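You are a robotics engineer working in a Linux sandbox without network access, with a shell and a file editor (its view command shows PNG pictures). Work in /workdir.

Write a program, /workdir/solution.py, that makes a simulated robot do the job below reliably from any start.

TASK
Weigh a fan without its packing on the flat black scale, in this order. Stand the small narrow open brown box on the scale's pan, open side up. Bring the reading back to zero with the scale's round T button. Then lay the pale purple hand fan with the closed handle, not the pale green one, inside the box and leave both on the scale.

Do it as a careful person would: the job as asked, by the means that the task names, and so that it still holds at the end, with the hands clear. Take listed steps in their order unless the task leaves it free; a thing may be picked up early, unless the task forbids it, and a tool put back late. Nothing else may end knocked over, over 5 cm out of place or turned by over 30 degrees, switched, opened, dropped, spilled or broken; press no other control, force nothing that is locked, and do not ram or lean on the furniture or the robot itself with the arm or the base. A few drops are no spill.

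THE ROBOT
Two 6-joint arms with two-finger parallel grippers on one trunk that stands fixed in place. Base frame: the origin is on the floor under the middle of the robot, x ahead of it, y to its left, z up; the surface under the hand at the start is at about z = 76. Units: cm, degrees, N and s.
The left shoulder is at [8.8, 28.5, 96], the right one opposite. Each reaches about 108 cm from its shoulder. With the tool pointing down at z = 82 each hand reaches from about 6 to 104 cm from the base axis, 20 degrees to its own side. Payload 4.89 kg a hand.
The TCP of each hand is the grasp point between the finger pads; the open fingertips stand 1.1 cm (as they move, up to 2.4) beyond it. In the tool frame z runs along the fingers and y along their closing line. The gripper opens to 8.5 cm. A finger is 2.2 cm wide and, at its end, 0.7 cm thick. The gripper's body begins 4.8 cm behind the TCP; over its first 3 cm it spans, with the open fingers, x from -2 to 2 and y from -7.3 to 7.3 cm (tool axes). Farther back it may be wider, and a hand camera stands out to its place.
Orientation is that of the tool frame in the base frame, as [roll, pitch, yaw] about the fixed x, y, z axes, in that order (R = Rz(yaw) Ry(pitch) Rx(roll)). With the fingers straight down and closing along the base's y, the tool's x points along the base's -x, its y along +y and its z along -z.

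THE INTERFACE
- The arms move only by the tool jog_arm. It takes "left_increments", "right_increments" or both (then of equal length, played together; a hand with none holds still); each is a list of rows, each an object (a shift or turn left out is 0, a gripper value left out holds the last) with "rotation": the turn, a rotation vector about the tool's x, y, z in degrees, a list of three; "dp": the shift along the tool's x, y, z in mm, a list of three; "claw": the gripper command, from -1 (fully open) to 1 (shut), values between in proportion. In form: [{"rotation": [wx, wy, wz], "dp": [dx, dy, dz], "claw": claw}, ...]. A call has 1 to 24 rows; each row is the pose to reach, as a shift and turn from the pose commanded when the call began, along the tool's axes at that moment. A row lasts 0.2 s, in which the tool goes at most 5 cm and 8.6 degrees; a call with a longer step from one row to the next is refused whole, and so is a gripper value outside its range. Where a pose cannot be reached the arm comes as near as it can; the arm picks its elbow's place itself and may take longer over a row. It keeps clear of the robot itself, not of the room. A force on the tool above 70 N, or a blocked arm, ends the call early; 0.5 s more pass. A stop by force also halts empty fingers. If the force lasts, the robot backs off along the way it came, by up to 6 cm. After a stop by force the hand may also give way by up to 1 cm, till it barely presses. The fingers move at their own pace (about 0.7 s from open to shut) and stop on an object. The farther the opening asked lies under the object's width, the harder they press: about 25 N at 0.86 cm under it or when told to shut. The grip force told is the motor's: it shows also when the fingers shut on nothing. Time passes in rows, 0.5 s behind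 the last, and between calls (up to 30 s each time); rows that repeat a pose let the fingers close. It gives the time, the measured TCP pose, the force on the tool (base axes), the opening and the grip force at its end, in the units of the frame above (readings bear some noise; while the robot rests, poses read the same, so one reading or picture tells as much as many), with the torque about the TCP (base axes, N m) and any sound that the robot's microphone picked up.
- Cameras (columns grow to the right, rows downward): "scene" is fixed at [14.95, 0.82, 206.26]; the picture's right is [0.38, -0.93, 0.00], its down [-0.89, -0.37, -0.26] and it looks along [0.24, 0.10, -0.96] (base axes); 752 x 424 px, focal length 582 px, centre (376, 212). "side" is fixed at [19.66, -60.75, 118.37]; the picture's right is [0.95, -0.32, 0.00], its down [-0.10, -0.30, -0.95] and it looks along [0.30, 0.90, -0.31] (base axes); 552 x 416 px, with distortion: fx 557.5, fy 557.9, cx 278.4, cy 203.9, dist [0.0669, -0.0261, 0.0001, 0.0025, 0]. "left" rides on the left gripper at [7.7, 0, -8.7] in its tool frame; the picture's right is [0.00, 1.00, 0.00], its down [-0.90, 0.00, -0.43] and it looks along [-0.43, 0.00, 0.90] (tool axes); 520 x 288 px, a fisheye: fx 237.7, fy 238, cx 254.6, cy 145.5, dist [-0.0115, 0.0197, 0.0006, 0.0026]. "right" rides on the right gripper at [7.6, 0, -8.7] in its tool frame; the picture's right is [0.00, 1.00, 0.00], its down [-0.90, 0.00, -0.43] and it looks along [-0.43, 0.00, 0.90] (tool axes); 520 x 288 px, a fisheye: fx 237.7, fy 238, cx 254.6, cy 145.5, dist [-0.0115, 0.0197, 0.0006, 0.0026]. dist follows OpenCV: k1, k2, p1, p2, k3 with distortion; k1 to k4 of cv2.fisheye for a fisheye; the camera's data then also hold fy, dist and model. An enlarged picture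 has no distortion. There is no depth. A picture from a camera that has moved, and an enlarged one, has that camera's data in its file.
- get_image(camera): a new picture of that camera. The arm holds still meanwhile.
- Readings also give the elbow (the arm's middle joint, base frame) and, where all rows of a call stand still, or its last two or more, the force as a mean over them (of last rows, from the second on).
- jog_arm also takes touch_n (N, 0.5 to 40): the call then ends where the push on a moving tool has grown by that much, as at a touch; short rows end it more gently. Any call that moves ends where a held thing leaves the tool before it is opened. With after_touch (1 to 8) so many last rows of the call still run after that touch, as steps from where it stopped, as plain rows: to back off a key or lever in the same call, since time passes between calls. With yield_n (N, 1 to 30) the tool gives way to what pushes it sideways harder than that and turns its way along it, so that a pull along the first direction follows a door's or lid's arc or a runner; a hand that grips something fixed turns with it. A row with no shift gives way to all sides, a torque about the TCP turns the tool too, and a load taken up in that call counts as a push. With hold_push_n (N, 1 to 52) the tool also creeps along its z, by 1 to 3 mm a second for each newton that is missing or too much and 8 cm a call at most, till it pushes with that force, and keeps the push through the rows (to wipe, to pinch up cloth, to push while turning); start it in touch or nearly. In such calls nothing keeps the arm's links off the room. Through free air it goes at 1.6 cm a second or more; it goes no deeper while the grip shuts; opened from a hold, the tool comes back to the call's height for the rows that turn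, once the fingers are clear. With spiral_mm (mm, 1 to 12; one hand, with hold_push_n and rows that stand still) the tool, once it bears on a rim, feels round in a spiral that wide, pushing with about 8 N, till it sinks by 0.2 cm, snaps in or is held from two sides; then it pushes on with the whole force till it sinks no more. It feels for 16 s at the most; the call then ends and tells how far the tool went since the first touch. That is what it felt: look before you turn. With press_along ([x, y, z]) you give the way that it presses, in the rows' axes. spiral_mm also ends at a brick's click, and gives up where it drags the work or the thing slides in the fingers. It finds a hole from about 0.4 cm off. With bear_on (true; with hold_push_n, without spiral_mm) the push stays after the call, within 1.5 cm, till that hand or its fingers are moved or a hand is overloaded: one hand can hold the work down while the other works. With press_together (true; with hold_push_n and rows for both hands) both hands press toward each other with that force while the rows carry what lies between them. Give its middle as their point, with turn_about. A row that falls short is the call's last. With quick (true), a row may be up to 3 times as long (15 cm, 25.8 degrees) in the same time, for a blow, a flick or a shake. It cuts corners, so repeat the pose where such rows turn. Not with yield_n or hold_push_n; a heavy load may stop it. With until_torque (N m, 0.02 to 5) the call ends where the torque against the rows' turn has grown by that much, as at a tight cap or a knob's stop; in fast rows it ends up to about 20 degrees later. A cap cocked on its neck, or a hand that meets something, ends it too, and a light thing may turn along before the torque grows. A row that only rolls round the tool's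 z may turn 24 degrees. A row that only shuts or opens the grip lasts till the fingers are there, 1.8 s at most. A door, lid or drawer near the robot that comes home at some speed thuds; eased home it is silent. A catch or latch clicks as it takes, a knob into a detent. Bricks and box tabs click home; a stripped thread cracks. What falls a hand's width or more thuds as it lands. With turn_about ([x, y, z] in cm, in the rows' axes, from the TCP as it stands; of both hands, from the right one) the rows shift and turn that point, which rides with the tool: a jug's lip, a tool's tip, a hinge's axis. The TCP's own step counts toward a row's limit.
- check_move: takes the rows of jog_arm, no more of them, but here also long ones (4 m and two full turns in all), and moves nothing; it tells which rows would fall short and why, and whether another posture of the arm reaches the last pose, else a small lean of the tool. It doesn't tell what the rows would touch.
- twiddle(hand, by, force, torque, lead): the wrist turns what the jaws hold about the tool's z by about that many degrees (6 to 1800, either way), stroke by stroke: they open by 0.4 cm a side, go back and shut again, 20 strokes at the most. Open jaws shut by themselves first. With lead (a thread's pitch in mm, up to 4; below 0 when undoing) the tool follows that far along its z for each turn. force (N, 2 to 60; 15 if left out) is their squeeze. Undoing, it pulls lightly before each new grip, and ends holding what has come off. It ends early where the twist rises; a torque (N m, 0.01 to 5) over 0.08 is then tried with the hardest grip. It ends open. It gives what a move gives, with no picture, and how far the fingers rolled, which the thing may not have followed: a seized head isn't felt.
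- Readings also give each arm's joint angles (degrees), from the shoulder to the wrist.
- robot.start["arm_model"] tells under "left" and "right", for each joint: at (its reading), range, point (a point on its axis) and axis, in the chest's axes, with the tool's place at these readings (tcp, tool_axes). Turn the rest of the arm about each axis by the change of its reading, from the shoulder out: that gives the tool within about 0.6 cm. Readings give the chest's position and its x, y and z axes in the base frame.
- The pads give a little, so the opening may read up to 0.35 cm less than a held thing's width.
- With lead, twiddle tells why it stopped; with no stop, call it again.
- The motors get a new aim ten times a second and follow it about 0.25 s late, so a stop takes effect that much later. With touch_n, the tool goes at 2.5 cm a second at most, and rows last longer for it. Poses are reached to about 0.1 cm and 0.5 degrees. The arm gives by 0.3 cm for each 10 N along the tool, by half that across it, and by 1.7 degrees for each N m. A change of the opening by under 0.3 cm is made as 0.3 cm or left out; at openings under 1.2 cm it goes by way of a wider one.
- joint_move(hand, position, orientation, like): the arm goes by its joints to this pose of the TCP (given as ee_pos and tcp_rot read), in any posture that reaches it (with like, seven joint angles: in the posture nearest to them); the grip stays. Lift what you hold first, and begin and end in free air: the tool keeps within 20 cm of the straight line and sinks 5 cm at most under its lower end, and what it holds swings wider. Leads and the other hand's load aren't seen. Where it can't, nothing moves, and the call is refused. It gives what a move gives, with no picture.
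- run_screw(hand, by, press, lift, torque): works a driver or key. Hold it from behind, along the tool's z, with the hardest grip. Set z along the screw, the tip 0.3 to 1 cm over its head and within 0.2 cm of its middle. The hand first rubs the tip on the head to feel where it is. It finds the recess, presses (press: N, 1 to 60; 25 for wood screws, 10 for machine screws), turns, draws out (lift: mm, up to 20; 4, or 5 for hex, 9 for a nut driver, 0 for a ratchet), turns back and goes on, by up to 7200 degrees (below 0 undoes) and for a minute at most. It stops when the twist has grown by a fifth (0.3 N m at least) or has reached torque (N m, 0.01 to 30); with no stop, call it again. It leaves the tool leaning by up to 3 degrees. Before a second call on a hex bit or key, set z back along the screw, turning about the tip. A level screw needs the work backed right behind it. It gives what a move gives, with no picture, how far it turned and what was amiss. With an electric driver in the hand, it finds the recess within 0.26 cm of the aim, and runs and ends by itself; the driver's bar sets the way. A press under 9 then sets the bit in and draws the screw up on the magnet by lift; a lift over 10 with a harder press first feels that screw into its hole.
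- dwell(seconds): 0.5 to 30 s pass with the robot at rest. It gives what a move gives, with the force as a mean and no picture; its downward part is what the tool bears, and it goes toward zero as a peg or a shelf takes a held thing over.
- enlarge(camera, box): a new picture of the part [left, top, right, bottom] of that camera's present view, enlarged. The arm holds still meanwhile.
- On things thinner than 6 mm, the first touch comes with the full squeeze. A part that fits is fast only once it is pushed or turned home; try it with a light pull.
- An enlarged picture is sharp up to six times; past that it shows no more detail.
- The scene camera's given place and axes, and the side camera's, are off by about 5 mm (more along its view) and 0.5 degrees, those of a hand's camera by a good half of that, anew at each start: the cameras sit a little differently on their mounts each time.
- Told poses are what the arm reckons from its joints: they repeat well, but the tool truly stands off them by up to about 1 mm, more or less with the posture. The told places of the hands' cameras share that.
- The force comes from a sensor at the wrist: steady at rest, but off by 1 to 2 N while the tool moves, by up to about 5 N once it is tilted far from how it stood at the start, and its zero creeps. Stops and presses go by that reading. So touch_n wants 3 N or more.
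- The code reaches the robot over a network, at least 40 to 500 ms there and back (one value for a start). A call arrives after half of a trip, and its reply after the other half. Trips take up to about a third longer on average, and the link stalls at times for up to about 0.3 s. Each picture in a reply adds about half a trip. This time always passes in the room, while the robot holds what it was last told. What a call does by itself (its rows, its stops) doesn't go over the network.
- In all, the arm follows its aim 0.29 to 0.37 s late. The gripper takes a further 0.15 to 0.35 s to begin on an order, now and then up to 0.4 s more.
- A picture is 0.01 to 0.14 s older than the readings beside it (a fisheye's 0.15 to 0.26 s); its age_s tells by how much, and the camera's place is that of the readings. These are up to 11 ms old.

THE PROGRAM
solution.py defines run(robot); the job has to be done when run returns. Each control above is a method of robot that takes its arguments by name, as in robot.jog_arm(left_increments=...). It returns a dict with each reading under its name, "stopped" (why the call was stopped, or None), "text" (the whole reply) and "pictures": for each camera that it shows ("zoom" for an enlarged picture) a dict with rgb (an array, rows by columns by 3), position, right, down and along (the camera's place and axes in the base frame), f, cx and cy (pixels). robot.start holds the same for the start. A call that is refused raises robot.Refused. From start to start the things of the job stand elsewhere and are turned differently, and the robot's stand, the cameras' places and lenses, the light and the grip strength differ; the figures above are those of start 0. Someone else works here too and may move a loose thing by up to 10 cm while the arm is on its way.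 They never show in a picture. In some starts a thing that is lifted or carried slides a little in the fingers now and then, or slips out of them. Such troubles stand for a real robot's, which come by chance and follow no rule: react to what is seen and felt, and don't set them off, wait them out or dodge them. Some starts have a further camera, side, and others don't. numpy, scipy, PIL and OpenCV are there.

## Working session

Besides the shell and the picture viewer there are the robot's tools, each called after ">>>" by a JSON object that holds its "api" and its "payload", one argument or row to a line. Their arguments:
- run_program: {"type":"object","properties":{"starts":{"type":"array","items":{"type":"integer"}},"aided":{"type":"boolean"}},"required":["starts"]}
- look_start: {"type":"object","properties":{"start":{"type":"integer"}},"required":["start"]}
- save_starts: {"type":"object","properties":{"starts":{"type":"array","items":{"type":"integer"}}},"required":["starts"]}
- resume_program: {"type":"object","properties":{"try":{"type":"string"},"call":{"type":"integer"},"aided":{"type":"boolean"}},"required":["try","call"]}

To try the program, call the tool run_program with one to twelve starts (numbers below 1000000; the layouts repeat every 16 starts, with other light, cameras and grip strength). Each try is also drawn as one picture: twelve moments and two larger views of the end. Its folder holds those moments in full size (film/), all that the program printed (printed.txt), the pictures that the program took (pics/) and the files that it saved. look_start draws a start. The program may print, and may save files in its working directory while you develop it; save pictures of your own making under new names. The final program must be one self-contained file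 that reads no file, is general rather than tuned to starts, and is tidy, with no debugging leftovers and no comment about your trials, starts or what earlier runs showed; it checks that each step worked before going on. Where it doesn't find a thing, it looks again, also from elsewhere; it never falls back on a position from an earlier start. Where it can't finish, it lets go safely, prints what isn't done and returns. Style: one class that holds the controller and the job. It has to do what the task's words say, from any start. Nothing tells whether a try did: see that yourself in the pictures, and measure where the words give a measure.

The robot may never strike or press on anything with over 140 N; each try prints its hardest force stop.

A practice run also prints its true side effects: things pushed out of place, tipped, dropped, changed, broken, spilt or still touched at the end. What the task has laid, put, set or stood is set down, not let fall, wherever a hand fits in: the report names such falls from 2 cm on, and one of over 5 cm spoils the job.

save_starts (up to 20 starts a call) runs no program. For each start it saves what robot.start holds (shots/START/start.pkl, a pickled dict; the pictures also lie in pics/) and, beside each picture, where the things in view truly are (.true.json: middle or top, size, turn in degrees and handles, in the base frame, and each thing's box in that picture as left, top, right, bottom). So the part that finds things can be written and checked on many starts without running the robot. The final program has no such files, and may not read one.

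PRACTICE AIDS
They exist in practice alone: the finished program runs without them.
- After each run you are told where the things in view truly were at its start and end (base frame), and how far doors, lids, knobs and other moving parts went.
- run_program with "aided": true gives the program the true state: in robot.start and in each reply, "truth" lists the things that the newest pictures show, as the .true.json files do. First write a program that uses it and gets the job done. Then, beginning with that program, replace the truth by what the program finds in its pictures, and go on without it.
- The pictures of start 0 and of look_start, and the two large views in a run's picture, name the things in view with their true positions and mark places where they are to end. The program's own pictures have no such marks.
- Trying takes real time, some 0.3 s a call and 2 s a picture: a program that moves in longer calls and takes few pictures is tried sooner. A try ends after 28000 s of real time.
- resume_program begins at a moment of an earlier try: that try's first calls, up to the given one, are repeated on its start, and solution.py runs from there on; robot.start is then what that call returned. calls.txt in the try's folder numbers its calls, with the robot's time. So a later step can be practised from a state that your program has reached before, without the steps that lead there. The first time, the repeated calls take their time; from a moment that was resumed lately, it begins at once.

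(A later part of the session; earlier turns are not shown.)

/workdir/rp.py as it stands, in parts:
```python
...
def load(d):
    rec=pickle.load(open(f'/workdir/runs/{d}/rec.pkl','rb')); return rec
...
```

>>> {"api": "run_program", "payload": {
  "starts": [120,121,122,123,124,125]
}}

```text
start 120: the program ran to its end; ended at 161 s after 91 calls; force stops 0; side effects: none; picture: runs/019_start120/film.png
truly, at the start (base frame, cm): fan box middle [38.4, 27.1, 79.5], turned 66.0 degrees; bench scale pan top [65.8, -10.0, 77.8], turned -90.0 degrees; bench scale tare button middle [55.4, -15.5, 77.9], slid to -0.0 (shut 0.0, open 0.2); finished fan middle [66.0, 7.6, 79.2], turned -176.0 degrees; fan box top [38.4, 27.1, 76.1], turned 66.0 degrees; vane wheel middle [76.0, 43.0, 98.5], turned to 0.0 degrees (shut 0.0, open 360.0); green fan power button middle [60.1, 24.0, 79.4], slid to -0.0 (shut 0.0, open 0.1); handle cover middle [61.1, 24.0, 79.0], turned 180.0 degrees; bench scale middle [64.0, -10.0, 76.9], turned -90.0 degrees; finished fan middle [64.0, 24.0, 79.2], turned 180.0 degrees; rubber stamp middle [71.0, -27.0, 79.9], turned -90.0 degrees; air tester switch middle [65.6, 60.0, 81.1], turned to 0.0 degrees (shut 0.0, open 90.0); zero key middle [53.8, 59.5, 78.5], slid to -0.0 (shut 0.0, open 0.2); lot card middle [58.0, -30.0, 76.1], turned -90.0 degrees; handle cover middle [63.1, 7.4, 79.0], turned -176.0 degrees; tally counter middle [55.0, 62.0, 77.1], turned -90.0 degrees
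truly, at the end (base frame, cm): fan box middle [65.7, -9.9, 81.3], turned 1.0 degrees; bench scale pan top [65.8, -10.0, 77.8], turned -90.0 degrees; bench scale tare button middle [55.4, -15.5, 77.9], slid to -0.0 (shut 0.0, open 0.2); finished fan middle [65.7, -10.7, 81.4], turned -89.0 degrees; fan box top [65.7, -9.9, 77.9], turned 1.0 degrees; purple fan power button middle [65.7, -14.6, 81.6], slid to -0.0 (shut 0.0, open 0.1); handle cover middle [65.7, -13.5, 81.1], turned -89.0 degrees; bench scale middle [64.0, -10.0, 76.9], turned -90.0 degrees; rubber stamp middle [71.0, -27.0, 79.9], turned -90.0 degrees; lot card middle [58.0, -30.0, 76.1], turned -90.0 degrees; handle cover middle [61.1, 24.0, 79.0], turned 180.0 degrees; ink pad middle [69.0, -45.0, 76.8], turned -90.0 degrees; finished fan middle [64.0, 24.0, 79.2], turned 180.0 degrees; box lid middle [91.0, 12.0, 77.0], turned -90.0 degrees
truly, parts that move: bench scale tare button slides from 0 (shut) to 2 (open) mm: -0 at the start, -0 to 1.5 on the way, -0 at the end; vane wheel turns from 0 (shut) to 360 (open) degrees: 0 at the start, 0 to 0 on the way, 0 at the end; green fan power button slides from 0 (shut) to 1 (open) mm: -0 at the start, -0 to -0 on the way, -0 at the end; air tester switch turns from 0 (shut) to 90 (open) degrees: 0 at the start, 0 to 0 on the way, 0 at the end; zero key slides from 0 (shut) to 2 (open) mm: -0 at the start, -0 to -0 on the way, -0 at the end; count key slides from 0 (shut) to 2 (open) mm: -0 at the start, -0 to -0 on the way, -0 at the end; purple fan power button slides from 0 (shut) to 1 (open) mm: -0 at the start, -0 to -0 on the way, -0 at the end; fan impeller turns from 0 (shut) to 360 (open) degrees: -0 at the start, -7.6 to -0 on the way,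 -7.6 at the end
Done.
t 159.6 92 calls

start 121: the program ran to its end; ended at 153 s after 93 calls; force stops 0; side effects: none; picture: runs/019_start121/film.png
truly, at the start (base frame, cm): fan box middle [37.5, 5.9, 79.5], turned -111.0 degrees; bench scale pan top [65.8, 0.0, 77.8], turned -90.0 degrees; bench scale tare button middle [55.4, -5.5, 77.9], slid to -0.0 (shut 0.0, open 0.2); finished fan middle [66.0, 17.6, 79.2], turned -176.0 degrees; fan box top [37.5, 5.9, 76.1], turned -111.0 degrees; green fan power button middle [60.1, 34.0, 79.4], slid to -0.0 (shut 0.0, open 0.1); handle cover middle [61.1, 34.0, 79.0], turned 180.0 degrees; lot card middle [58.0, -20.0, 76.1], turned -90.0 degrees; finished fan middle [64.0, 34.0, 79.2], turned 180.0 degrees; rubber stamp middle [71.0, -17.0, 79.9], turned -90.0 degrees; purple fan power button middle [62.1, 17.4, 79.4], slid to -0.0 (shut 0.0, open 0.1); handle cover middle [63.1, 17.4, 79.0], turned -176.0 degrees; bench scale middle [64.0, 0.0, 76.9], turned -90.0 degrees; fan impeller middle [71.0, 18.0, 78.3], turned to -0.0 degrees (shut 0.0, open 360.0); ink pad middle [69.0, -35.0, 76.8], turned -90.0 degrees
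truly, at the end (base frame, cm): fan box middle [65.9, -0.3, 81.3], turned -180.0 degrees; bench scale pan top [65.8, 0.0, 77.8], turned -90.0 degrees; bench scale tare button middle [55.4, -5.5, 77.9], slid to -0.0 (shut 0.0, open 0.2); finished fan middle [65.9, -1.0, 81.4], turned -90.0 degrees; fan box top [65.9, -0.3, 77.9], turned -180.0 degrees; purple fan power button middle [65.9, -4.9, 81.6], slid to -0.0 (shut 0.0, open 0.1); handle cover middle [65.9, -3.9, 81.1], turned -90.0 degrees; fan impeller middle [65.9, 4.0, 80.5], turned to -7.6 degrees (shut 0.0, open 360.0); bench scale middle [64.0, 0.0, 76.9], turned -90.0 degrees; rubber stamp middle [71.0, -17.0, 79.9], turned -90.0 degrees; lot card middle [58.0, -20.0, 76.1], turned -90.0 degrees; green fan power button middle [60.1, 34.0, 79.4], slid to -0.0 (shut 0.0, open 0.1); handle cover middle [61.1, 34.0, 79.0], turned 180.0 degrees; finished fan middle [64.0, 34.0, 79.2], turned 180.0 degrees; box lid middle [91.0, 22.0, 77.0], turned -90.0 degrees
truly, parts that move: bench scale tare button slides from 0 (shut) to 2 (open) mm: -0 at the start, -0 to 1.5 on the way, -0 at the end; green fan power button slides from 0 (shut) to 1 (open) mm: -0 at the start, -0 to -0 on the way, -0 at the end; purple fan power button slides from 0 (shut) to 1 (open) mm: -0 at the start, -0 to -0 on the way, -0 at the end; fan impeller turns from 0 (shut) to 360 (open) degrees: -0 at the start, -7.6 to -0 on the way, -7.6 at the end; fan impeller turns from 0 (shut) to 360 (open) degrees: -0 at the start, -0 to -0 on the way, -0 at the end; fan impeller turns from 0 (shut) to 360 (open) degrees: 0 at the start, 0 to 0 on the way, 0 at the end; fan impeller turns from 0 (shut) to 360 (open) degrees: -0 at the start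, -0 to -0 on the way, -0 at the end; fan impeller turns from 0 (shut) to 360 (open) degrees: 0 at the start, 0 to 0 on the way, 0 at the end
Done.
t 151.7 94 calls

start 122: the program ran to its end; ended at 136 s after 91 calls; force stops 0; side effects: none; picture: runs/019_start122/film.png
truly, at the start (base frame, cm): fan box middle [41.6, 1.4, 79.5], turned 161.0 degrees; bench scale pan top [70.8, -5.0, 77.8], turned -90.0 degrees; bench scale tare button middle [60.4, -10.5, 77.9], slid to -0.0 (shut 0.0, open 0.2); finished fan middle [71.0, 12.6, 79.2], turned -176.0 degrees; fan box top [41.6, 1.4, 76.1], turned 161.0 degrees; lot card middle [63.0, -25.0, 76.1], turned -90.0 degrees; rubber stamp middle [76.0, -22.0, 79.9], turned -90.0 degrees; green fan power button middle [65.1, 29.0, 79.4], slid to -0.0 (shut 0.0, open 0.1); handle cover middle [66.1, 29.0, 79.0], turned 180.0 degrees; ink pad middle [74.0, -40.0, 76.8], turned -90.0 degrees; finished fan middle [69.0, 29.0, 79.2], turned 180.0 degrees; bench scale middle [69.0, -5.0, 76.9], turned -90.0 degrees; purple fan power button middle [67.1, 12.4, 79.4], slid to -0.0 (shut 0.0, open 0.1); handle cover middle [68.1, 12.4, 79.0], turned -176.0 degrees
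truly, at the end (base frame, cm): fan box middle [70.7, -5.1, 81.3], turned -180.0 degrees; bench scale pan top [70.8, -5.0, 77.8], turned -90.0 degrees; bench scale tare button middle [60.4, -10.5, 77.9], slid to -0.0 (shut 0.0, open 0.2); finished fan middle [70.8, -5.9, 81.4], turned -90.0 degrees; fan box top [70.7, -5.1, 77.9], turned -180.0 degrees; purple fan power button middle [70.8, -9.8, 81.6], slid to -0.0 (shut 0.0, open 0.1); handle cover middle [70.8, -8.7, 81.1], turned -90.0 degrees; bench scale middle [69.0, -5.0, 76.9], turned -90.0 degrees; rubber stamp middle [76.0, -22.0, 79.9], turned -90.0 degrees; lot card middle [63.0, -25.0, 76.1], turned -90.0 degrees; green fan power button middle [65.1, 29.0, 79.4], slid to -0.0 (shut 0.0, open 0.1); handle cover middle [66.1, 29.0, 79.0], turned 180.0 degrees; finished fan middle [69.0, 29.0, 79.2], turned 180.0 degrees; box lid middle [96.0, 17.0, 77.0], turned -90.0 degrees
truly, parts that move: bench scale tare button slides from 0 (shut) to 2 (open) mm: -0 at the start, -0 to 1.5 on the way, -0 at the end; green fan power button slides from 0 (shut) to 1 (open) mm: -0 at the start, -0 to -0 on the way, -0 at the end; purple fan power button slides from 0 (shut) to 1 (open) mm: -0 at the start, -0 to -0 on the way, -0 at the end; zero key slides from 0 (shut) to 2 (open) mm: -0 at the start, -0 to -0 on the way, -0 at the end; air tester switch turns from 0 (shut) to 90 (open) degrees: 0 at the start, 0 to 0 on the way, 0 at the end; fan impeller turns from 0 (shut) to 360 (open) degrees: -0 at the start, -7.6 to -0 on the way, -7.6 at the end; fan impeller turns from 0 (shut) to 360 (open) degrees: -0 at the start, -0 to -0 on the way, 0 at the end; fan impeller turns from 0 (shut) to 360 (open) degrees: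 0 at the start, 0 to 0 on the way, 0 at the end
Done.
t 135.8 92 calls

start 123: the program ran to its end; ended at 2350 s after 1316 calls; force stops 0; side effects: box tipped; box was dropped, not set down; fan box was let fall 18 cm into its place; picture: runs/019_start123/film.png
truly, at the start (base frame, cm): fan box middle [41.9, -9.0, 79.5], turned 75.0 degrees; bench scale pan top [65.8, -10.0, 77.8], turned -90.0 degrees; bench scale tare button middle [55.4, -15.5, 77.9], slid to -0.0 (shut 0.0, open 0.2); finished fan middle [66.0, 7.6, 79.2], turned -176.0 degrees; fan box top [41.9, -9.0, 76.1], turned 75.0 degrees; rubber stamp middle [71.0, -27.0, 79.9], turned -90.0 degrees; ink pad middle [69.0, -45.0, 76.8], turned -90.0 degrees; lot card middle [58.0, -30.0, 76.1], turned -90.0 degrees; purple fan power button middle [62.1, 7.4, 79.4], slid to -0.0 (shut 0.0, open 0.1); handle cover middle [61.1, 24.0, 79.0], turned 180.0 degrees; handle cover middle [63.1, 7.4, 79.0], turned -176.0 degrees; finished fan middle [64.0, 24.0, 79.2], turned 180.0 degrees; fan impeller middle [71.0, 8.0, 78.3], turned to -0.0 degrees (shut 0.0, open 360.0); shipping carton middle [101.2, -28.5, 85.5], turned -90.0 degrees; bench scale middle [64.0, -10.0, 76.9], turned -90.0 degrees
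truly, at the end (base frame, cm): fan box middle [46.0, 48.4, 79.7], turned 73.0 degrees; bench scale pan top [65.8, -10.0, 77.8], turned -90.0 degrees; bench scale tare button middle [55.4, -15.5, 77.9], slid to -0.0 (shut 0.0, open 0.2); finished fan middle [44.6, 43.8, 78.4], turned 175.0 degrees; fan box top [46.9, 51.6, 79.7], turned 73.0 degrees; bench scale middle [64.0, -10.0, 76.9], turned -90.0 degrees; rubber stamp middle [71.0, -27.0, 79.9], turned -90.0 degrees; lot card middle [58.0, -30.0, 76.1], turned -90.0 degrees; box lid middle [91.0, 12.0, 77.0], turned -90.0 degrees; shipping carton middle [101.2, -28.5, 85.5], turned -90.0 degrees; handle cover middle [61.1, 24.0, 79.0], turned 180.0 degrees; ink pad middle [69.0, -45.0, 76.8], turned -90.0 degrees; finished fan middle [64.0, 24.0, 79.2], turned 180.0 degrees
truly, parts that move: bench scale tare button slides from 0 (shut) to 2 (open) mm: -0 at the start, -0 to 1.5 on the way, -0 at the end; purple fan power button slides from 0 (shut) to 1 (open) mm: -0 at the start, -0 to -0 on the way, -0 at the end; fan impeller turns from 0 (shut) to 360 (open) degrees: -0 at the start, -7.3 to 8.9 on the way, 0 at the end; green fan power button slides from 0 (shut) to 1 (open) mm: -0 at the start, -0 to -0 on the way, -0 at the end; fan impeller turns from 0 (shut) to 360 (open) degrees: -0 at the start, -0 to -0 on the way, -0 at the end; fan impeller turns from 0 (shut) to 360 (open) degrees: 0 at the start, 0 to 0 on the way, 0 at the end; vane wheel turns from 0 (shut) to 360 (open) degrees: 0 at the start, 0 to 0 on the way, 0 at the end; fan impeller turns from 0 (shut) to 360 (open) degrees: -0 at the start, -0 to -0 on the way, -0 at the end
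Trouble: the box isn't where it was seen.
Trouble: the purple fan wasn't found.
Trouble: the purple fan wasn't found.
Trouble: the purple fan wasn't found.
Trouble: the purple fan wasn't found.
Trouble: the purple fan wasn't found.
Trouble: the purple fan wasn't found.
Trouble: the purple fan wasn't found.
Trouble: the purple fan wasn't found.
Trouble: the purple fan wasn't found.
Trouble: the purple fan wasn't found.
Trouble: the purple fan wasn't found.
Trouble: the purple fan wasn't found.
Trouble: the purple fan wasn't found.
Not done: lay the purple fan in the box.
t 2349.0 1317 calls

start 124: the program ran to its end; ended at 157 s after 91 calls; force stops 0; side effects: none; picture: runs/019_start124/film.png
truly, at the start (base frame, cm): fan box middle [36.6, 12.4, 79.5], turned -171.0 degrees; bench scale pan top [70.8, -5.0, 77.8], turned -90.0 degrees; bench scale tare button middle [60.4, -10.5, 77.9], slid to -0.0 (shut 0.0, open 0.2); finished fan middle [71.0, 12.6, 79.2], turned -176.0 degrees; fan box top [36.6, 12.4, 76.1], turned -171.0 degrees; handle cover middle [66.1, 29.0, 79.0], turned 180.0 degrees; vane wheel middle [81.0, 48.0, 98.5], turned to 0.0 degrees (shut 0.0, open 360.0); finished fan middle [69.0, 29.0, 79.2], turned 180.0 degrees; handle cover middle [68.1, 12.4, 79.0], turned -176.0 degrees; lot card middle [63.0, -25.0, 76.1], turned -90.0 degrees; bench scale middle [69.0, -5.0, 76.9], turned -90.0 degrees; rubber stamp middle [76.0, -22.0, 79.9], turned -90.0 degrees; ink pad middle [74.0, -40.0, 76.8], turned -90.0 degrees
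truly, at the end (base frame, cm): fan box middle [70.9, -5.0, 81.3], turned -180.0 degrees; bench scale pan top [70.8, -5.0, 77.8], turned -90.0 degrees; bench scale tare button middle [60.4, -10.5, 77.9], slid to -0.0 (shut 0.0, open 0.2); finished fan middle [71.0, -5.7, 81.4], turned -90.0 degrees; fan box top [70.9, -5.0, 77.9], turned -180.0 degrees; purple fan power button middle [71.0, -9.6, 81.6], slid to -0.0 (shut 0.0, open 0.1); handle cover middle [71.0, -8.6, 81.1], turned -90.0 degrees; fan impeller middle [70.9, -0.7, 80.5], turned to -7.5 degrees (shut 0.0, open 360.0); bench scale middle [69.0, -5.0, 76.9], turned -90.0 degrees; rubber stamp middle [76.0, -22.0, 79.9], turned -90.0 degrees; lot card middle [63.0, -25.0, 76.1], turned -90.0 degrees; handle cover middle [66.1, 29.0, 79.0], turned 180.0 degrees; finished fan middle [69.0, 29.0, 79.2], turned 180.0 degrees; box lid middle [96.0, 17.0, 77.0], turned -90.0 degrees
truly, parts that move: bench scale tare button slides from 0 (shut) to 2 (open) mm: -0 at the start, -0 to 1.5 on the way, -0 at the end; vane wheel turns from 0 (shut) to 360 (open) degrees: 0 at the start, 0 to 0 on the way, 0 at the end; green fan power button slides from 0 (shut) to 1 (open) mm: -0 at the start, -0 to -0 on the way, -0 at the end; fan impeller turns from 0 (shut) to 360 (open) degrees: -0 at the start, -7.5 to -0 on the way, -7.5 at the end; purple fan power button slides from 0 (shut) to 1 (open) mm: -0 at the start, -0 to -0 on the way, -0 at the end; fan impeller turns from 0 (shut) to 360 (open) degrees: -0 at the start, -0 to -0 on the way, -0 at the end; fan impeller turns from 0 (shut) to 360 (open) degrees: 0 at the start, 0 to 0 on the way, 0 at the end; fan impeller turns from 0 (shut) to 360 (open)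 degrees: -0 at the start, -0 to -0 on the way, -0 at the end
Done.
t 154.8 92 calls

start 125: the program ran to its end; ended at 138 s after 91 calls; force stops 0; side effects: none; picture: runs/019_start125/film.png
truly, at the start (base frame, cm): fan box middle [39.3, 12.5, 79.5], turned -28.0 degrees; bench scale pan top [70.8, -5.0, 77.8], turned -90.0 degrees; bench scale tare button middle [60.4, -10.5, 77.9], slid to -0.0 (shut 0.0, open 0.2); finished fan middle [71.0, 12.6, 79.2], turned -176.0 degrees; fan box top [39.3, 12.5, 76.1], turned -28.0 degrees; green fan power button middle [65.1, 29.0, 79.4], slid to -0.0 (shut 0.0, open 0.1); handle cover middle [66.1, 29.0, 79.0], turned 180.0 degrees; purple fan power button middle [67.1, 12.4, 79.4], slid to -0.0 (shut 0.0, open 0.1); finished fan middle [69.0, 29.0, 79.2], turned 180.0 degrees; handle cover middle [68.1, 12.4, 79.0], turned -176.0 degrees; lot card middle [63.0, -25.0, 76.1], turned -90.0 degrees; fan impeller middle [74.0, 29.0, 78.3], turned to 0.0 degrees (shut 0.0, open 360.0); fan impeller middle [76.0, 13.0, 78.3], turned to -0.0 degrees (shut 0.0, open 360.0); rubber stamp middle [76.0, -22.0, 79.9], turned -90.0 degrees; bench scale middle [69.0, -5.0, 76.9], turned -90.0 degrees; vane wheel middle [81.0, 48.0, 98.5], turned to 0.0 degrees (shut 0.0, open 360.0)
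truly, at the end (base frame, cm): fan box middle [70.8, -5.1, 81.3], turned 1.0 degrees; bench scale pan top [70.8, -5.0, 77.8], turned -90.0 degrees; bench scale tare button middle [60.4, -10.5, 77.9], slid to -0.0 (shut 0.0, open 0.2); finished fan middle [70.9, -5.8, 81.4], turned -89.0 degrees; fan box top [70.8, -5.1, 77.9], turned 1.0 degrees; purple fan power button middle [71.0, -9.7, 81.6], slid to -0.0 (shut 0.0, open 0.1); handle cover middle [70.9, -8.7, 81.1], turned -89.0 degrees; bench scale middle [69.0, -5.0, 76.9], turned -90.0 degrees; rubber stamp middle [76.0, -22.0, 79.9], turned -90.0 degrees; lot card middle [63.0, -25.0, 76.1], turned -90.0 degrees; green fan power button middle [65.1, 29.0, 79.4], slid to -0.0 (shut 0.0, open 0.1); handle cover middle [66.1, 29.0, 79.0], turned 180.0 degrees; finished fan middle [69.0, 29.0, 79.2], turned 180.0 degrees; fan impeller middle [74.0, 29.0, 78.3], turned to 0.0 degrees (shut 0.0, open 360.0); box lid middle [96.0, 17.0, 77.0], turned -90.0 degrees
truly, parts that move: bench scale tare button slides from 0 (shut) to 2 (open) mm: -0 at the start, -0 to 1.5 on the way, -0 at the end; green fan power button slides from 0 (shut) to 1 (open) mm: -0 at the start, -0 to -0 on the way, -0 at the end; purple fan power button slides from 0 (shut) to 1 (open) mm: -0 at the start, -0 to -0 on the way, -0 at the end; fan impeller turns from 0 (shut) to 360 (open) degrees: 0 at the start, 0 to 0 on the way, 0 at the end; fan impeller turns from 0 (shut) to 360 (open) degrees: -0 at the start, -0 to -0 on the way, 0 at the end; vane wheel turns from 0 (shut) to 360 (open) degrees: 0 at the start, 0 to 0 on the way, 0 at the end; fan impeller turns from 0 (shut) to 360 (open) degrees: -0 at the start, -7.5 to -0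 on the way, 0 at the end; fan impeller turns from 0 (shut) to 360 (open) degrees: 0 at the start, 0 to 0 on the way, -0 at the end
Done.
t 137.0 92 calls
```

```bash
cd /workdir && python summ.py 019 | cut -c1-700; sed -n 60,230p runs/019_start123/log.txt | cut -c1-220
```

```text
120 S1.00 T.95 F.98 B1.00 o.83 S1.00 cB1.00 L0.03 F.95 B1.00 o.70 S1.00 cS.93 L-0.15 z.95/121 cF.95 h.95t0 h.95t0 cB.98 L0.13 F.73 F.90 B1.00 o1.65 S.98 z.59/125
121 S1.00 T.97 F.98 B.99 o.67 S1.00 cB.98 L0.10 F.97 B1.00 o.69 S1.00 cS.96 L-0.16 z.94/113 cF.95 h.97t1 h.97t1 cB.98 L0.14 F.69 F.85 F.83 TUMBF0.79 t1 B.98 o1.55 S.86 z.61/83
122 S1.00 T.96 F.94 B1.00 o.61 S1.00 cB1.00 L0.01 F.93 B1.00 o.77 S1.00 cS.93 L-0.20 z.94/121 cF.97 h.96t1 h.96t0 cB.97 L0.20 F.71 F.88 B1.00 o1.81 S.99 z.59/131
123 S1.00 T.94 F.99 B1.00 o.72 S1.00 !!confirm !!pick F.97 B1.00 o.71 S1.00 cB.98 L1.27 F.97 B1.00 o.80 S.99 cS.97 L-0.23 z.94/115 cF.97 h.97t5 h.97t0 cB.96 L0.27 TUMBF0.16 t104 F.00 TUMBF0.00 t0 F.00 TUMBF0.22 t81 TUMBF0.15 t96 F.01 F.00 TUMBF0.04 t160 F.00 TUMBF0.16 t62 F.14 TUMBF0.14 t103 TUMBF0.03 t164 TUMBF0.12 t85 TUMBF0.19 t101 F.26 F.22 TUMBF0.39 t82 F.21 F.35 F.24 TUMBF0.40 t94 F.21 TUMBF0.39 t96 TUMBF0.20 t114 F.30 F.21 F.24 TUMBF0.36 t62 TUMBF0.09 t117 F.35 TUMBF0.17 t92 TUMBF0.15 t112 F.30 F.20 F.24 TUMBF0.37 t62 TUMBF0.31 t89 F.29 F.03 TUMBF0.10 t0 F.09 TUMBF0.34 t95 TUMBF0.03 t19 F.26 F.23 TUMBF0.37 t72 F.29 F.20 TUMBF0.31 t95 TUMBF0.24 t107 F.18 TUMBF0.33 t94 F.04 TUMBF0.14 t1
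124 S1.00 T.96 F.99 B1.00 o.82 S1.00 cB1.00 L0.13 F.97 B1.00 o.84 S.98 cS.96 L-0.22 z.93/128 cF.97 h.97t0 h.97t0 cB.98 L0.21 F.71 F.90 B1.00 o1.71 S.99 z.59/149
125 S1.00 T.97 F.95 B1.00 o.59 S1.00 cB.94 L-0.02 F.97 B1.00 o.79 S1.00 cS.96 L-0.27 z.94/109 cF.96 h.97t1 h.93t1 cB.97 L0.16 F.70 F.87 B1.00 o1.82 S1.00 z.58/132
44 jog_arm t 56.9 [35.39, -4.73, 81.03] [-179.6, 0.0, 164.9] F [0.2, 0.2, 0.8] gap 8.52  
45 jog_arm t 59.3 [35.38, -4.76, 81.08] [-179.7, 0.0, 164.9] F [0.0, -0.5, 1.2] gap 7.28  
   >> pick [box] -> None  0.1s
46 jog_arm t 61.0 [35.41, -4.76, 89.27] [-179.7, 0.0, 164.9] F [0.0, 0.0, -0.6] gap 7.28  
47 jog_arm t 64.4 [45.74, -9.94, 89.28] [179.8, 0.1, 89.9] F [0.2, 0.5, -0.1] gap 7.28  
48 jog_arm t 66.7 [65.84, -9.89, 89.35] [-179.9, -0.1, 89.9] F [-0.1, -0.4, -0.1] gap 7.28  
49 jog_arm t 71.3 [65.8, -9.91, 84.07] [180.0, 0.0, 89.9] F [0.6, 0.5, 2.0] gap 7.28 stopped in row 20 (left hand): the force on the tool changed by as much as was a 
50 jog_arm t 72.5 [65.79, -9.91, 84.07] [180.0, 0.0, 89.9] F [0.6, 0.4, 2.2] gap 7.28 stopped in row 3 (left hand): the force on the tool changed by as much as was as 
   >> lower [<65.80 -9.88 82.80 y-90.0 t180>] -> 1.27  0.0s
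51 jog_arm t 74.2 [65.79, -9.91, 84.06] [180.0, 0.0, 89.9] F [0.6, 0.2, 1.2] gap 8.52  
52 jog_arm t 77.2 [65.8, -9.92, 89.08] [180.0, 0.0, 89.9] F [0.2, 0.4, -0.1] gap 8.52  
53 jog_arm t 78.5 [65.8, -9.92, 89.07] [180.0, 0.0, 89.9] F [0.0, 0.1, 0.2] gap 8.52  
54 jog_arm t 80.1 [65.79, -9.91, 96.03] [180.0, 0.0, 89.9] F [0.7, -0.4, -0.6] gap 8.52  
55 jog_arm t 81.8 [65.78, -9.93, 105.94] [180.0, 0.0, 89.9] F [0.0, -0.3, -0.2] gap 8.52  
56 jog_arm t 84.0 [65.88, 7.77, 106.03] [-179.9, 0.0, 89.9] F [-0.3, -0.5, 0.2] gap 8.52  
57 get_image {'camera': 'left'} 
58 enlarge {'camera': 'left', 'box': [164, 0, 349, 171]} 
   >> settle [pic purple fan <70.93 8.09 76.00 y-176.2 t0> 1] -> [0.97 <70.96 8.06 76.00 y-176.1 t0>]  0.1s
59 jog_arm t 87.1 [65.89, -9.92, 105.96] [-180.0, 0.0, 90.3] F [0.1, 0.8, 0.7] gap 8.52  
60 get_image {'camera': 'left'} 
61 enlarge {'camera': 'left', 'box': [156, 0, 354, 180]} 
   >> settle [pic box <65.71 -9.87 77.80 y90.4 t0> 1] -> [1.00 <65.72 -9.86 77.80 y90.0 t0>]  0.0s
   >> hollow [<65.72 -9.86 77.80 y90.0 t0>] -> True 0.80 0.0s
   >> find_opening [<65.72 -9.86 77.80 y90.0 t0>] -> <65.72 -9.86 77.80 y90.0 t0>  0.0s
62 jog_arm t 89.0 [64.04, -9.85, 105.93] [180.0, -0.1, 89.9] F [0.6, -0.1, 0.1] gap 8.52  
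63 get_image {'camera': 'left'} 
64 enlarge {'camera': 'left', 'box': [167, 0, 345, 167]} 
   >> settle [pic scale <63.99 -9.80 76.00 y-180.0 t0> 1] -> [0.99 <63.97 -9.86 76.00 y-180.0 t0>]  0.0s
65 jog_arm t 91.4 [64.03, -9.9, 96.01] [-179.9, -0.1, 89.9] F [0.4, 0.0, 0.4] gap 8.52  
66 jog_arm t 95.2 [55.5, -15.38, 95.96] [179.9, 0.5, 180.0] F [0.7, 0.6, 0.2] gap 8.52  
67 jog_arm t 96.7 [55.31, -15.37, 88.47] [-179.7, -0.1, -180.0] F [0.2, 0.4, 0.5] gap 8.52  
68 get_image {'camera': 'left'} 
   >> confirm [scale] -> <64.32 -9.90 76.00 y0.4 t0> 0.97 0.0s
69 jog_arm t 99.2 [55.31, -15.37, 88.46] [-179.7, -0.1, -180.0] F [0.1, 0.7, 0.3] gap 0.0  
70 jog_arm t 100.8 [55.43, -15.29, 81.93] [179.8, 0.0, 180.0] F [0.0, -0.1, 0.6] gap 0.0  
71 jog_arm t 104.5 [55.43, -15.35, 80.22] [179.8, 0.0, 180.0] F [-0.2, 0.3, 2.6] gap 0.0 stopped in row 16 (left hand): the force on the tool changed by as much as was a ['heard: click']
   >> lower [<55.42 -15.34 80.45 y0.0 t180>] -> -0.23  0.0s
72 jog_arm t 106.3 [55.46, -15.26, 90.38] [-179.7, -0.2, 180.0] F [-0.1, -0.3, -0.6] gap 0.0  
73 jog_arm t 108.5 [55.47, -15.26, 90.38] [-179.7, -0.2, 180.0] F [-0.1, -0.5, -0.9] gap 8.52  
74 get_image {'camera': 'left'} 
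75 enlarge {'camera': 'left', 'box': [261, 72, 359, 167]} 
   >> ink [] -> 0.94/115 0.0s
76 jog_arm t 110.7 [55.43, -15.24, 106.0] [-179.7, -0.2, 180.0] F [0.1, 0.0, 0.3] gap 8.52  
77 jog_arm t 114.2 [70.85, 8.09, 106.03] [-179.9, 0.1, 94.3] F [0.2, -0.5, 0.0] gap 8.52  
78 jog_arm t 116.3 [71.03, 8.07, 88.81] [179.8, 0.0, 93.8] F [0.3, 0.0, 0.5] gap 8.52  
79 get_image {'camera': 'left'} 
   >> confirm [purple fan] -> <70.90 8.01 76.00 y-176.1 t0> 0.97 0.1s
80 jog_arm t 117.8 [70.89, 8.05, 85.83] [180.0, -0.1, 93.8] F [0.5, -0.7, 0.5] gap 8.52  
81 jog_arm t 120.8 [70.9, 7.96, 81.8] [180.0, -0.1, 93.8] F [0.4, 0.0, 0.3] gap 8.52  
82 jog_arm t 122.7 [70.89, 7.97, 81.85] [180.0, -0.1, 93.8] F [0.0, -0.1, 1.5] gap 5.4  
   >> pick [purple fan] -> None  0.1s
83 jog_arm t 124.7 [70.9, 7.97, 94.04] [179.9, -0.1, 93.8] F [0.4, 0.4, -1.6] gap 5.52  
84 get_image {'camera': 'left'} 
   >> fan_in_hand [] -> <-0.18 0.16 5.96 y89.7 t175> [0.97 <71.26 8.10 88.09 y-175.9 t5>] 0.1s
85 jog_arm t 128.6 [65.91, -4.61, 94.09] [-174.8, -0.6, 179.6] F [-0.3, 0.3, -1.6] gap 5.52  
86 get_image {'camera': 'left'} 
   >> fan_in_hand [] -> <-0.12 0.18 5.92 y90.0 t175> [0.97 <65.73 -4.74 88.17 y-90.4 t0>] 0.1s
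   >> confirm [box] -> <65.77 -9.97 77.80 y90.4 t0> 0.96 0.0s
87 jog_arm t 130.2 [65.92, -4.81, 94.13] [-174.9, -0.6, -179.4] F [-0.4, 0.3, -1.7] gap 5.52  
88 jog_arm t 134.1 [65.92, -4.78, 87.3] [-174.9, -0.6, -179.4] F [0.2, 0.3, -1.0] gap 5.52  
89 jog_arm t 136.1 [65.93, -5.83, 87.34] [-174.5, -0.6, -179.9] F [0.3, 0.2, -1.2] gap 5.52  
90 jog_arm t 139.2 [65.86, -5.84, 84.39] [-175.1, -0.5, -179.9] F [0.0, -0.2, 1.5] gap 5.52 stopped in row 13 (left hand): the force on the tool changed by as much as was a 
   >> lower [<65.91 -5.80 84.12 y0.5 t175>] -> 0.27  0.0s
91 jog_arm t 140.9 [65.85, -5.8, 84.34] [-175.3, -0.5, -179.4] F [0.1, 0.8, -0.7] gap 5.96  
92 jog_arm t 143.9 [65.85, -5.4, 89.31] [-175.3, -0.5, -179.4] F [-0.2, 0.1, -2.3] gap 5.96  
93 jog_arm t 145.8 [65.86, -5.39, 89.28] [-175.4, -0.5, -179.4] F [-0.5, 0.0, -1.8] gap 8.52  
94 jog_arm t 147.4 [65.89, -5.29, 96.01] [-175.4, -0.5, -179.4] F [-0.1, -0.1, -2.1] gap 8.52  
95 jog_arm t 148.7 [65.87, -5.4, 96.06] [-179.5, 0.1, -179.3] F [0.1, 0.2, -1.5] gap 8.52  
96 jog_arm t 150.4 [65.87, -5.38, 105.98] [179.9, 0.0, -179.3] F [0.7, -0.5, -1.7] gap 8.52  
97 jog_arm t 152.0 [65.67, -11.1, 105.92] [179.8, 0.0, 179.7] F [0.5, 0.6, -1.5] gap 8.52  
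98 get_image {'camera': 'left'} 
99 enlarge {'camera': 'left', 'box': [158, 0, 353, 179]} 
100 jog_arm t 156.2 [65.72, -11.01, 106.01] [179.5, -0.2, -105.0] F [0.2, -0.3, -1.2] gap 8.52  
101 get_image {'camera': 'left'} 
102 enlarge {'camera': 'left', 'box': [156, 0, 352, 179]} 
103 jog_arm t 162.5 [65.68, -10.97, 105.99] [179.6, 0.2, 90.0] F [0.5, 0.1, -0.9] gap 8.52  
104 jog_arm t 163.5 [65.69, -10.97, 105.97] [-180.0, 0.2, 90.1] F [0.0, 0.0, -1.2] gap 8.52  
105 get_image {'camera': 'left'} 
106 enlarge {'camera': 'left', 'box': [158, 0, 354, 179]} 
   >> tumbled [[pic pic] purple fan [ 65.7  -11.    80.95] []] -> [0.16 <72.67 -13.37 76.75 y64.4 t104>]  4.9s
107 jog_arm t 173.0 [38.04, 20.05, 106.14] [179.9, 0.0, 179.9] F [0.4, -0.7, -1.4] gap 8.52  
108 jog_arm t 174.7 [38.0, 19.97, 115.99] [179.9, 0.0, 179.9] F [0.5, 0.0, -1.4] gap 8.52  
109 get_image {'camera': 'left'} 
110 jog_arm t 177.2 [38.06, 19.97, 106.03] [179.9, 0.0, 179.9] F [0.5, 0.1, -0.4] gap 8.52  
111 jog_arm t 179.6 [58.33, 7.72, 105.94] [179.8, 0.0, 179.9] F [0.4, -0.1, -1.5] gap 8.52  
112 get_image {'camera': 'left'} 
113 jog_arm t 182.3 [73.68, 13.7, 105.91] [179.8, -0.2, -179.7] F [0.1, 0.2, -1.3] gap 8.52  
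114 get_image {'camera': 'left'} 
115 enlarge {'camera': 'left', 'box': [162, 0, 347, 172]} 
   >> settle [pic purple fan <74.70 18.53 76.00 y-101.4 t0> 1] -> [0.00 <73.72 19.08 76.00 y-91.0 t0>]  0.0s
116 jog_arm t 185.8 [73.71, 13.53, 105.93] [180.0, -0.3, -105.3] F [0.3, 0.5, -1.4] gap 8.52  
117 get_image {'camera': 'left'} 
118 enlarge {'camera': 'left', 'box': [164, 0, 348, 172]} 
119 jog_arm t 192.2 [73.72, 13.55, 105.93] [179.8, 0.1, 90.3] F [0.7, -0.1, -0.9] gap 8.52  
120 jog_arm t 193.1 [73.71, 13.66, 105.87] [179.7, 0.1, 89.8] F [0.3, 0.0, -1.5] gap 8.52  
121 get_image {'camera': 'left'} 
122 enlarge {'camera': 'left', 'box': [163, 0, 348, 171]} 
   >> tumbled [[pic pic] purple fan [73.7  13.58 78.5 ] [<73.72 19.08 76.00 y-91.0 t0>]] -> [0.00 <73.72 19.08 76.00 y-91.0 t0>]  4.7s
123 jog_arm t 200.2 [77.82, 16.87, 105.94] [-179.9, 0.1, 90.3] F [0.2, 0.0, -1.0] gap 8.52  
124 get_image {'camera': 'left'} 
125 enlarge {'camera': 'left', 'box': [164, 0, 349, 171]} 
126 jog_arm t 204.7 [77.89, 16.95, 105.89] [179.4, 0.0, 179.8] F [0.3, -0.3, -1.4] gap 8.52  
127 get_image {'camera': 'left'} 
128 enlarge {'camera': 'left', 'box': [161, 0, 346, 171]} 
129 jog_arm t 208.8 [77.89, 16.93, 105.9] [179.6, -0.2, -105.1] F [0.3, 0.0, -1.3] gap 8.52  
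130 get_image {'camera': 'left'} 
131 jog_arm t 211.3 [85.9, 28.93, 105.89] [-179.8, -0.5, -105.1] F [0.7, -0.4, -0.7] gap 8.52  
132 get_image {'camera': 'left'} 
133 enlarge {'camera': 'left', 'box': [154, 0, 338, 173]} 
   >> settle [pic purple fan <92.65 27.39 76.00 y166.7 t0> 1] -> [0.00 <92.85 26.61 76.00 y164.1 t0>]  0.0s
   >> tumbled [[pic pic] purple fan [87.74 28.56 78.5 ] [<92.85 26.61 76.00 y164.1 t0>]] -> [0.22 <81.99 29.93 77.81 y-171.5 t81>]  4.8s
134 get_image {'camera': 'scene'} 
135 jog_arm t 220.6 [69.54, -8.51, 105.62] [180.0, 0.2, -104.6] F [0.8, 0.5, -1.0] gap 8.52  
136 get_image {'camera': 'left'} 
137 enlarge {'camera': 'left', 'box': [143, 0, 349, 181]} 
138 jog_arm t 224.7 [69.51, -8.4, 105.63] [179.6, 0.2, 179.6] F [0.5, -0.3, -1.3] gap 8.52  
139 get_image {'camera': 'left'} 
140 enlarge {'camera': 'left', 'box': [146, 0, 349, 192]} 
141 jog_arm t 229.1 [69.4, -8.35, 105.63] [179.8, 0.3, 90.4] F [0.5, -0.4, -1.3] gap 8.52  
142 get_image {'camera': 'left'} 
143 enlarge {'camera': 'left', 'box': [163, 0, 367, 190]} 
   >> tumbled [[pic pic] purple fan [70.93 -9.56 82.53] []] -> [0.15 <74.05 -12.35 68.35 y66.9 t96>]  5.0s
144 jog_arm t 238.4 [58.04, 10.07, 105.69] [-179.8, -0.1, 179.9] F [0.5, 0.1, -1.2] gap 8.52  
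145 jog_arm t 240.2 [57.97, 9.97, 116.01] [179.6, -0.1, 179.8] F [0.0, -0.1, -1.8] gap 8.52  
146 get_image {'camera': 'left'} 
147 jog_arm t 242.7 [58.04, 9.96, 106.04] [179.6, -0.1, 179.8] F [0.7, 1.0, 0.2] gap 8.52  
148 jog_arm t 244.8 [75.1, -0.26, 105.99] [-179.9, 0.1, -179.7] F [-0.2, -0.5, -1.4] gap 8.52  
149 get_image {'camera': 'left'} 
150 get_image {'camera': 'left'} 
151 enlarge {'camera': 'left', 'box': [157, 7, 338, 183]} 
152 jog_arm t 248.8 [75.09, -0.24, 105.92] [179.9, 0.0, -105.3] F [-0.2, -0.2, -0.6] gap 8.52  
153 get_image {'camera': 'left'} 
154 jog_arm t 251.4 [81.54, 12.79, 105.87] [179.8, -0.1, -104.8] F [-0.1, -0.4, -1.2] gap 8.52  
155 get_image {'camera': 'left'} 
156 enlarge {'camera': 'left', 'box': [119, 0, 299, 166]} 
   >> settle [pic purple fan <84.38 11.35 76.00 y-18.6 t0> 1] -> [0.01 <84.23 10.26 76.00 y-7.0 t0>]  0.0s
157 jog_arm t 257.2 [81.54, 12.67, 105.96] [179.7, 0.0, 89.8] F [0.3, -0.2, -1.3] gap 8.52  
158 jog_arm t 258.2 [81.48, 12.68, 105.88] [-179.9, 0.0, 90.3] F [0.5, -0.2, -1.3] gap 8.52  
159 get_image {'camera': 'left'} 
160 jog_arm t 260.2 [82.33, 15.0, 105.87] [-179.9, 0.0, 89.9] F [-0.1, -0.8, -0.7] gap 8.52  
161 get_image {'camera': 'left'} 
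162 enlarge {'camera': 'left', 'box': [205, 7, 383, 182]} 
   >> settle [pic purple fan <84.02 12.56 76.00 y0.2 t0> 1] -> [0.00 <83.97 12.26 76.00 y-0.0 t0>]  0.0s
   >> tumbled [[pic pic] purple fan [89.07 12.58 78.5 ] [<84.23 10.26 76.00 y-7.0 t0> <83.97 12.26 76.00 y-0.0 t0>]] -> [0.04 <82.76 0.68 79.30 y177.9 t160>]  5.7s
163 jog_arm t 268.6 [71.43, -5.77, 105.86] [-179.9, -0.1, 89.9] F [0.7, -0.2, -1.0] gap 8.52  
164 get_image {'camera': 'left'} 
165 get_image {'camera': 'left'} 
166 enlarge {'camera': 'left', 'box': [197, 17, 374, 189]} 
167 jog_arm t 273.3 [71.45, -5.72, 105.87] [-179.8, 0.2, -179.8] F [0.4, 0.0, -1.1] gap 8.52  
168 get_image {'camera': 'left'} 
169 get_image {'camera': 'left'} 
170 enlarge {'camera': 'left', 'box': [146, 25, 323, 195]} 
171 jog_arm t 277.6 [71.46, -5.77, 105.81] [179.9, 0.1, -105.3] F [0.6, -0.9, -0.8] gap 8.52  
172 get_image {'camera': 'left'} 
173 jog_arm t 280.1 [79.13, 7.25, 105.82] [179.8, 0.1, -104.9] F [0.5, -0.6, -1.3] gap 8.52  
174 get_image {'camera': 'left'} 
175 enlarge {'camera': 'left', 'box': [125, 0, 307, 164]} 
   >> settle [pic purple fan <80.74 5.78 76.00 y-18.8 t0> 1] -> [0.00 <81.62 6.48 76.00 y-16.4 t0>]  0.0s
   >> tumbled [[pic pic] purple fan [85.52  4.15 78.5 ] [<81.62 6.48 76.00 y-16.4 t0>]] -> [0.16 <103.83 14.56 71.73 y-162.1 t62>]  4.8s
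176 get_image {'camera': 'scene'} 
177 jog_arm t 288.8 [54.28, -9.71, 105.85] [-180.0, -0.2, -104.9] F [1.2, 0.4, -1.3] gap 8.52  
178 get_image {'camera': 'left'} 
179 enlarge {'camera': 'left', 'box': [160, 0, 350, 176]} 
180 jog_arm t 292.9 [54.33, -9.61, 105.81] [180.0, 0.5, -180.0] F [0.6, -0.3, -1.4] gap 8.52  
181 get_image {'camera': 'left'} 
182 enlarge {'camera': 'left', 'box': [160, 0, 351, 174]} 
183 jog_arm t 297.4 [54.38, -9.65, 105.79] [179.9, 0.1, 89.9] F [0.3, -0.1, -1.3] gap 8.52  
184 get_image {'camera': 'left'} 
185 jog_arm t 299.6 [60.42, -9.23, 105.78] [-179.7, 0.1, 89.9] F [0.4, 0.0, -1.1] gap 8.52  
186 get_image {'camera': 'left'} 
187 enlarge {'camera': 'left', 'box': [160, 0, 354, 177]} 
```

View /workdir/runs/019_start123/film.png

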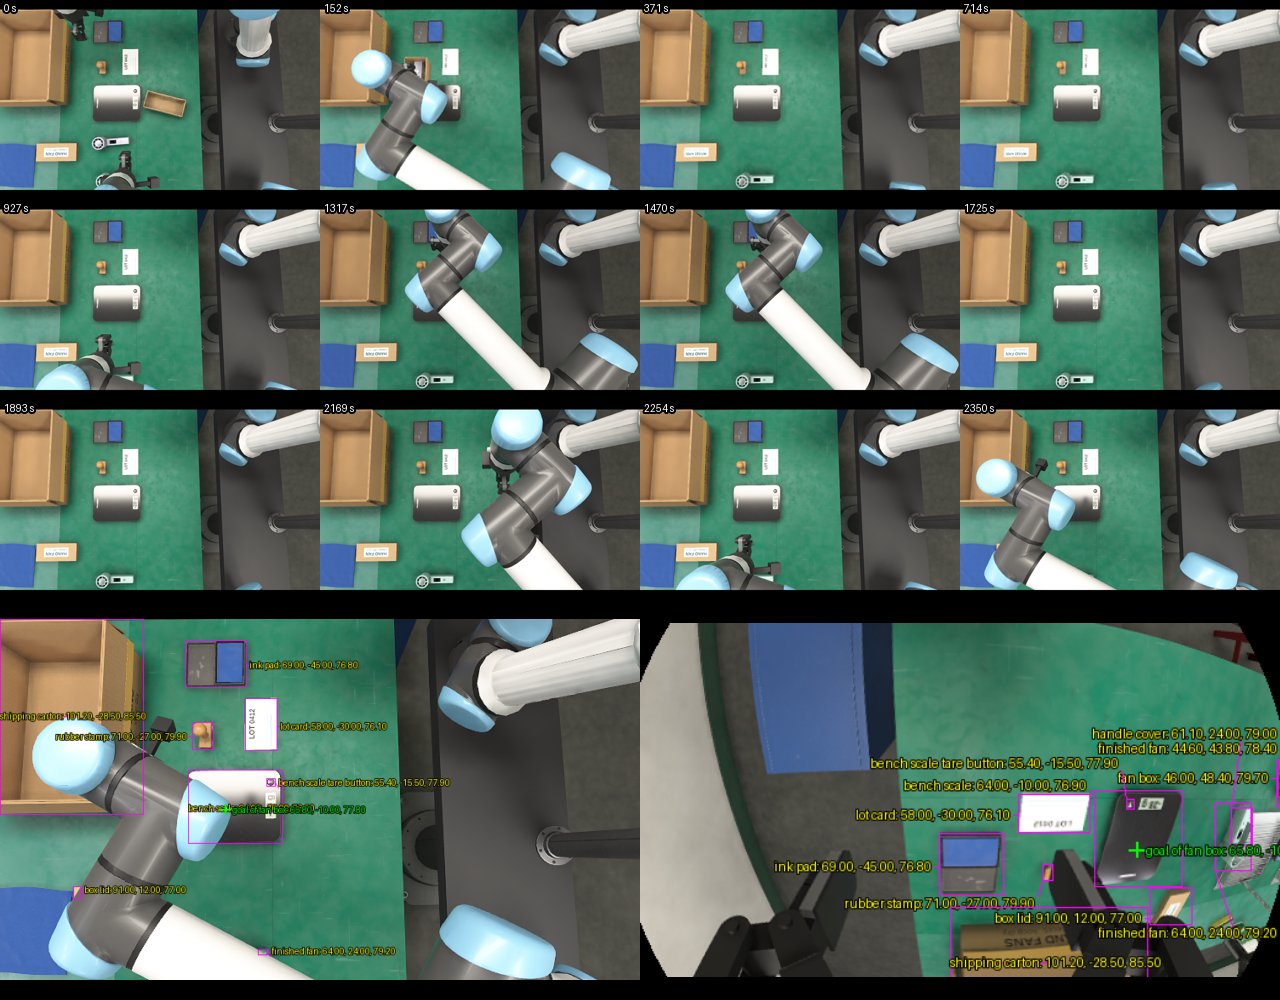

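```bash
cd /workdir && cat > t14.py <<'E'
import pickle,numpy as np,cv2
rec=pickle.load(open('runs/019_start123/rec.pkl','rb'))
ims=[]
for i in (84,86,98,101,105,109):
    r=rec[i][2]; p=list(r['pictures'].values())[0]['rgb']; ims.append(cv2.resize(p,(780,432)))
for i in range(88,98): print(i,list(rec[i][2].get('pictures',{}).keys()), rec[i][2]['left_ft_torque'], rec[i][2]['left_contact_force'], rec[i][2]['left_finger_force'])
m=np.vstack([np.hstack(ims[k:k+2]) for k in (0,2,4)])
cv2.imwrite('view/f123.png',m[...,::-1])
E
python t14.py; ls runs/019_start123 runs/019_start123/pics | head -40
```

```text
88 [] [0.03, 0.03, 0.01] [0.2, 0.3, -1.0] 31.5
89 [] [0.04, 0.07, -0.02] [0.3, 0.2, -1.2] 31.5
90 [] [0.07, -0.05, -0.01] [0.0, -0.2, 1.5] 31.6
91 [] [-0.01, 0.02, 0.0] [0.1, 0.8, -0.7] 0.0
92 [] [0.07, -0.01, -0.04] [-0.2, 0.1, -2.3] 0.1
93 [] [0.07, -0.04, -0.02] [-0.5, 0.0, -1.8] 0.1
94 [] [0.06, -0.01, -0.02] [-0.1, -0.1, -2.1] 0.0
95 [] [0.01, 0.04, -0.01] [0.1, 0.2, -1.5] 0.1
96 [] [0.11, 0.11, -0.02] [0.7, -0.5, -1.7] 0.0
97 [] [-0.02, 0.09, -0.01] [0.5, 0.6, -1.5] 0.1
runs/019_start123:
calls.txt
film
film.png
log.txt
pics
printed.txt
rec.pkl
solution.py

runs/019_start123/pics:
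000_left.json
000_left.png
000_right.json
000_right.png
000_scene.json
000_scene.png
000_side.json
000_side.png
005_scene.json
005_scene.png
007_left.json
007_left.png
008_zoom.json
008_zoom.png
009_zoom.json
009_zoom.png
012_left.json
012_left.png
013_zoom.json
013_zoom.png
015_left.json
015_left.png
016_zoom.json
016_zoom.png
019_left.json
019_left.png
020_zoom.json
020_zoom.png
022_left.json
```

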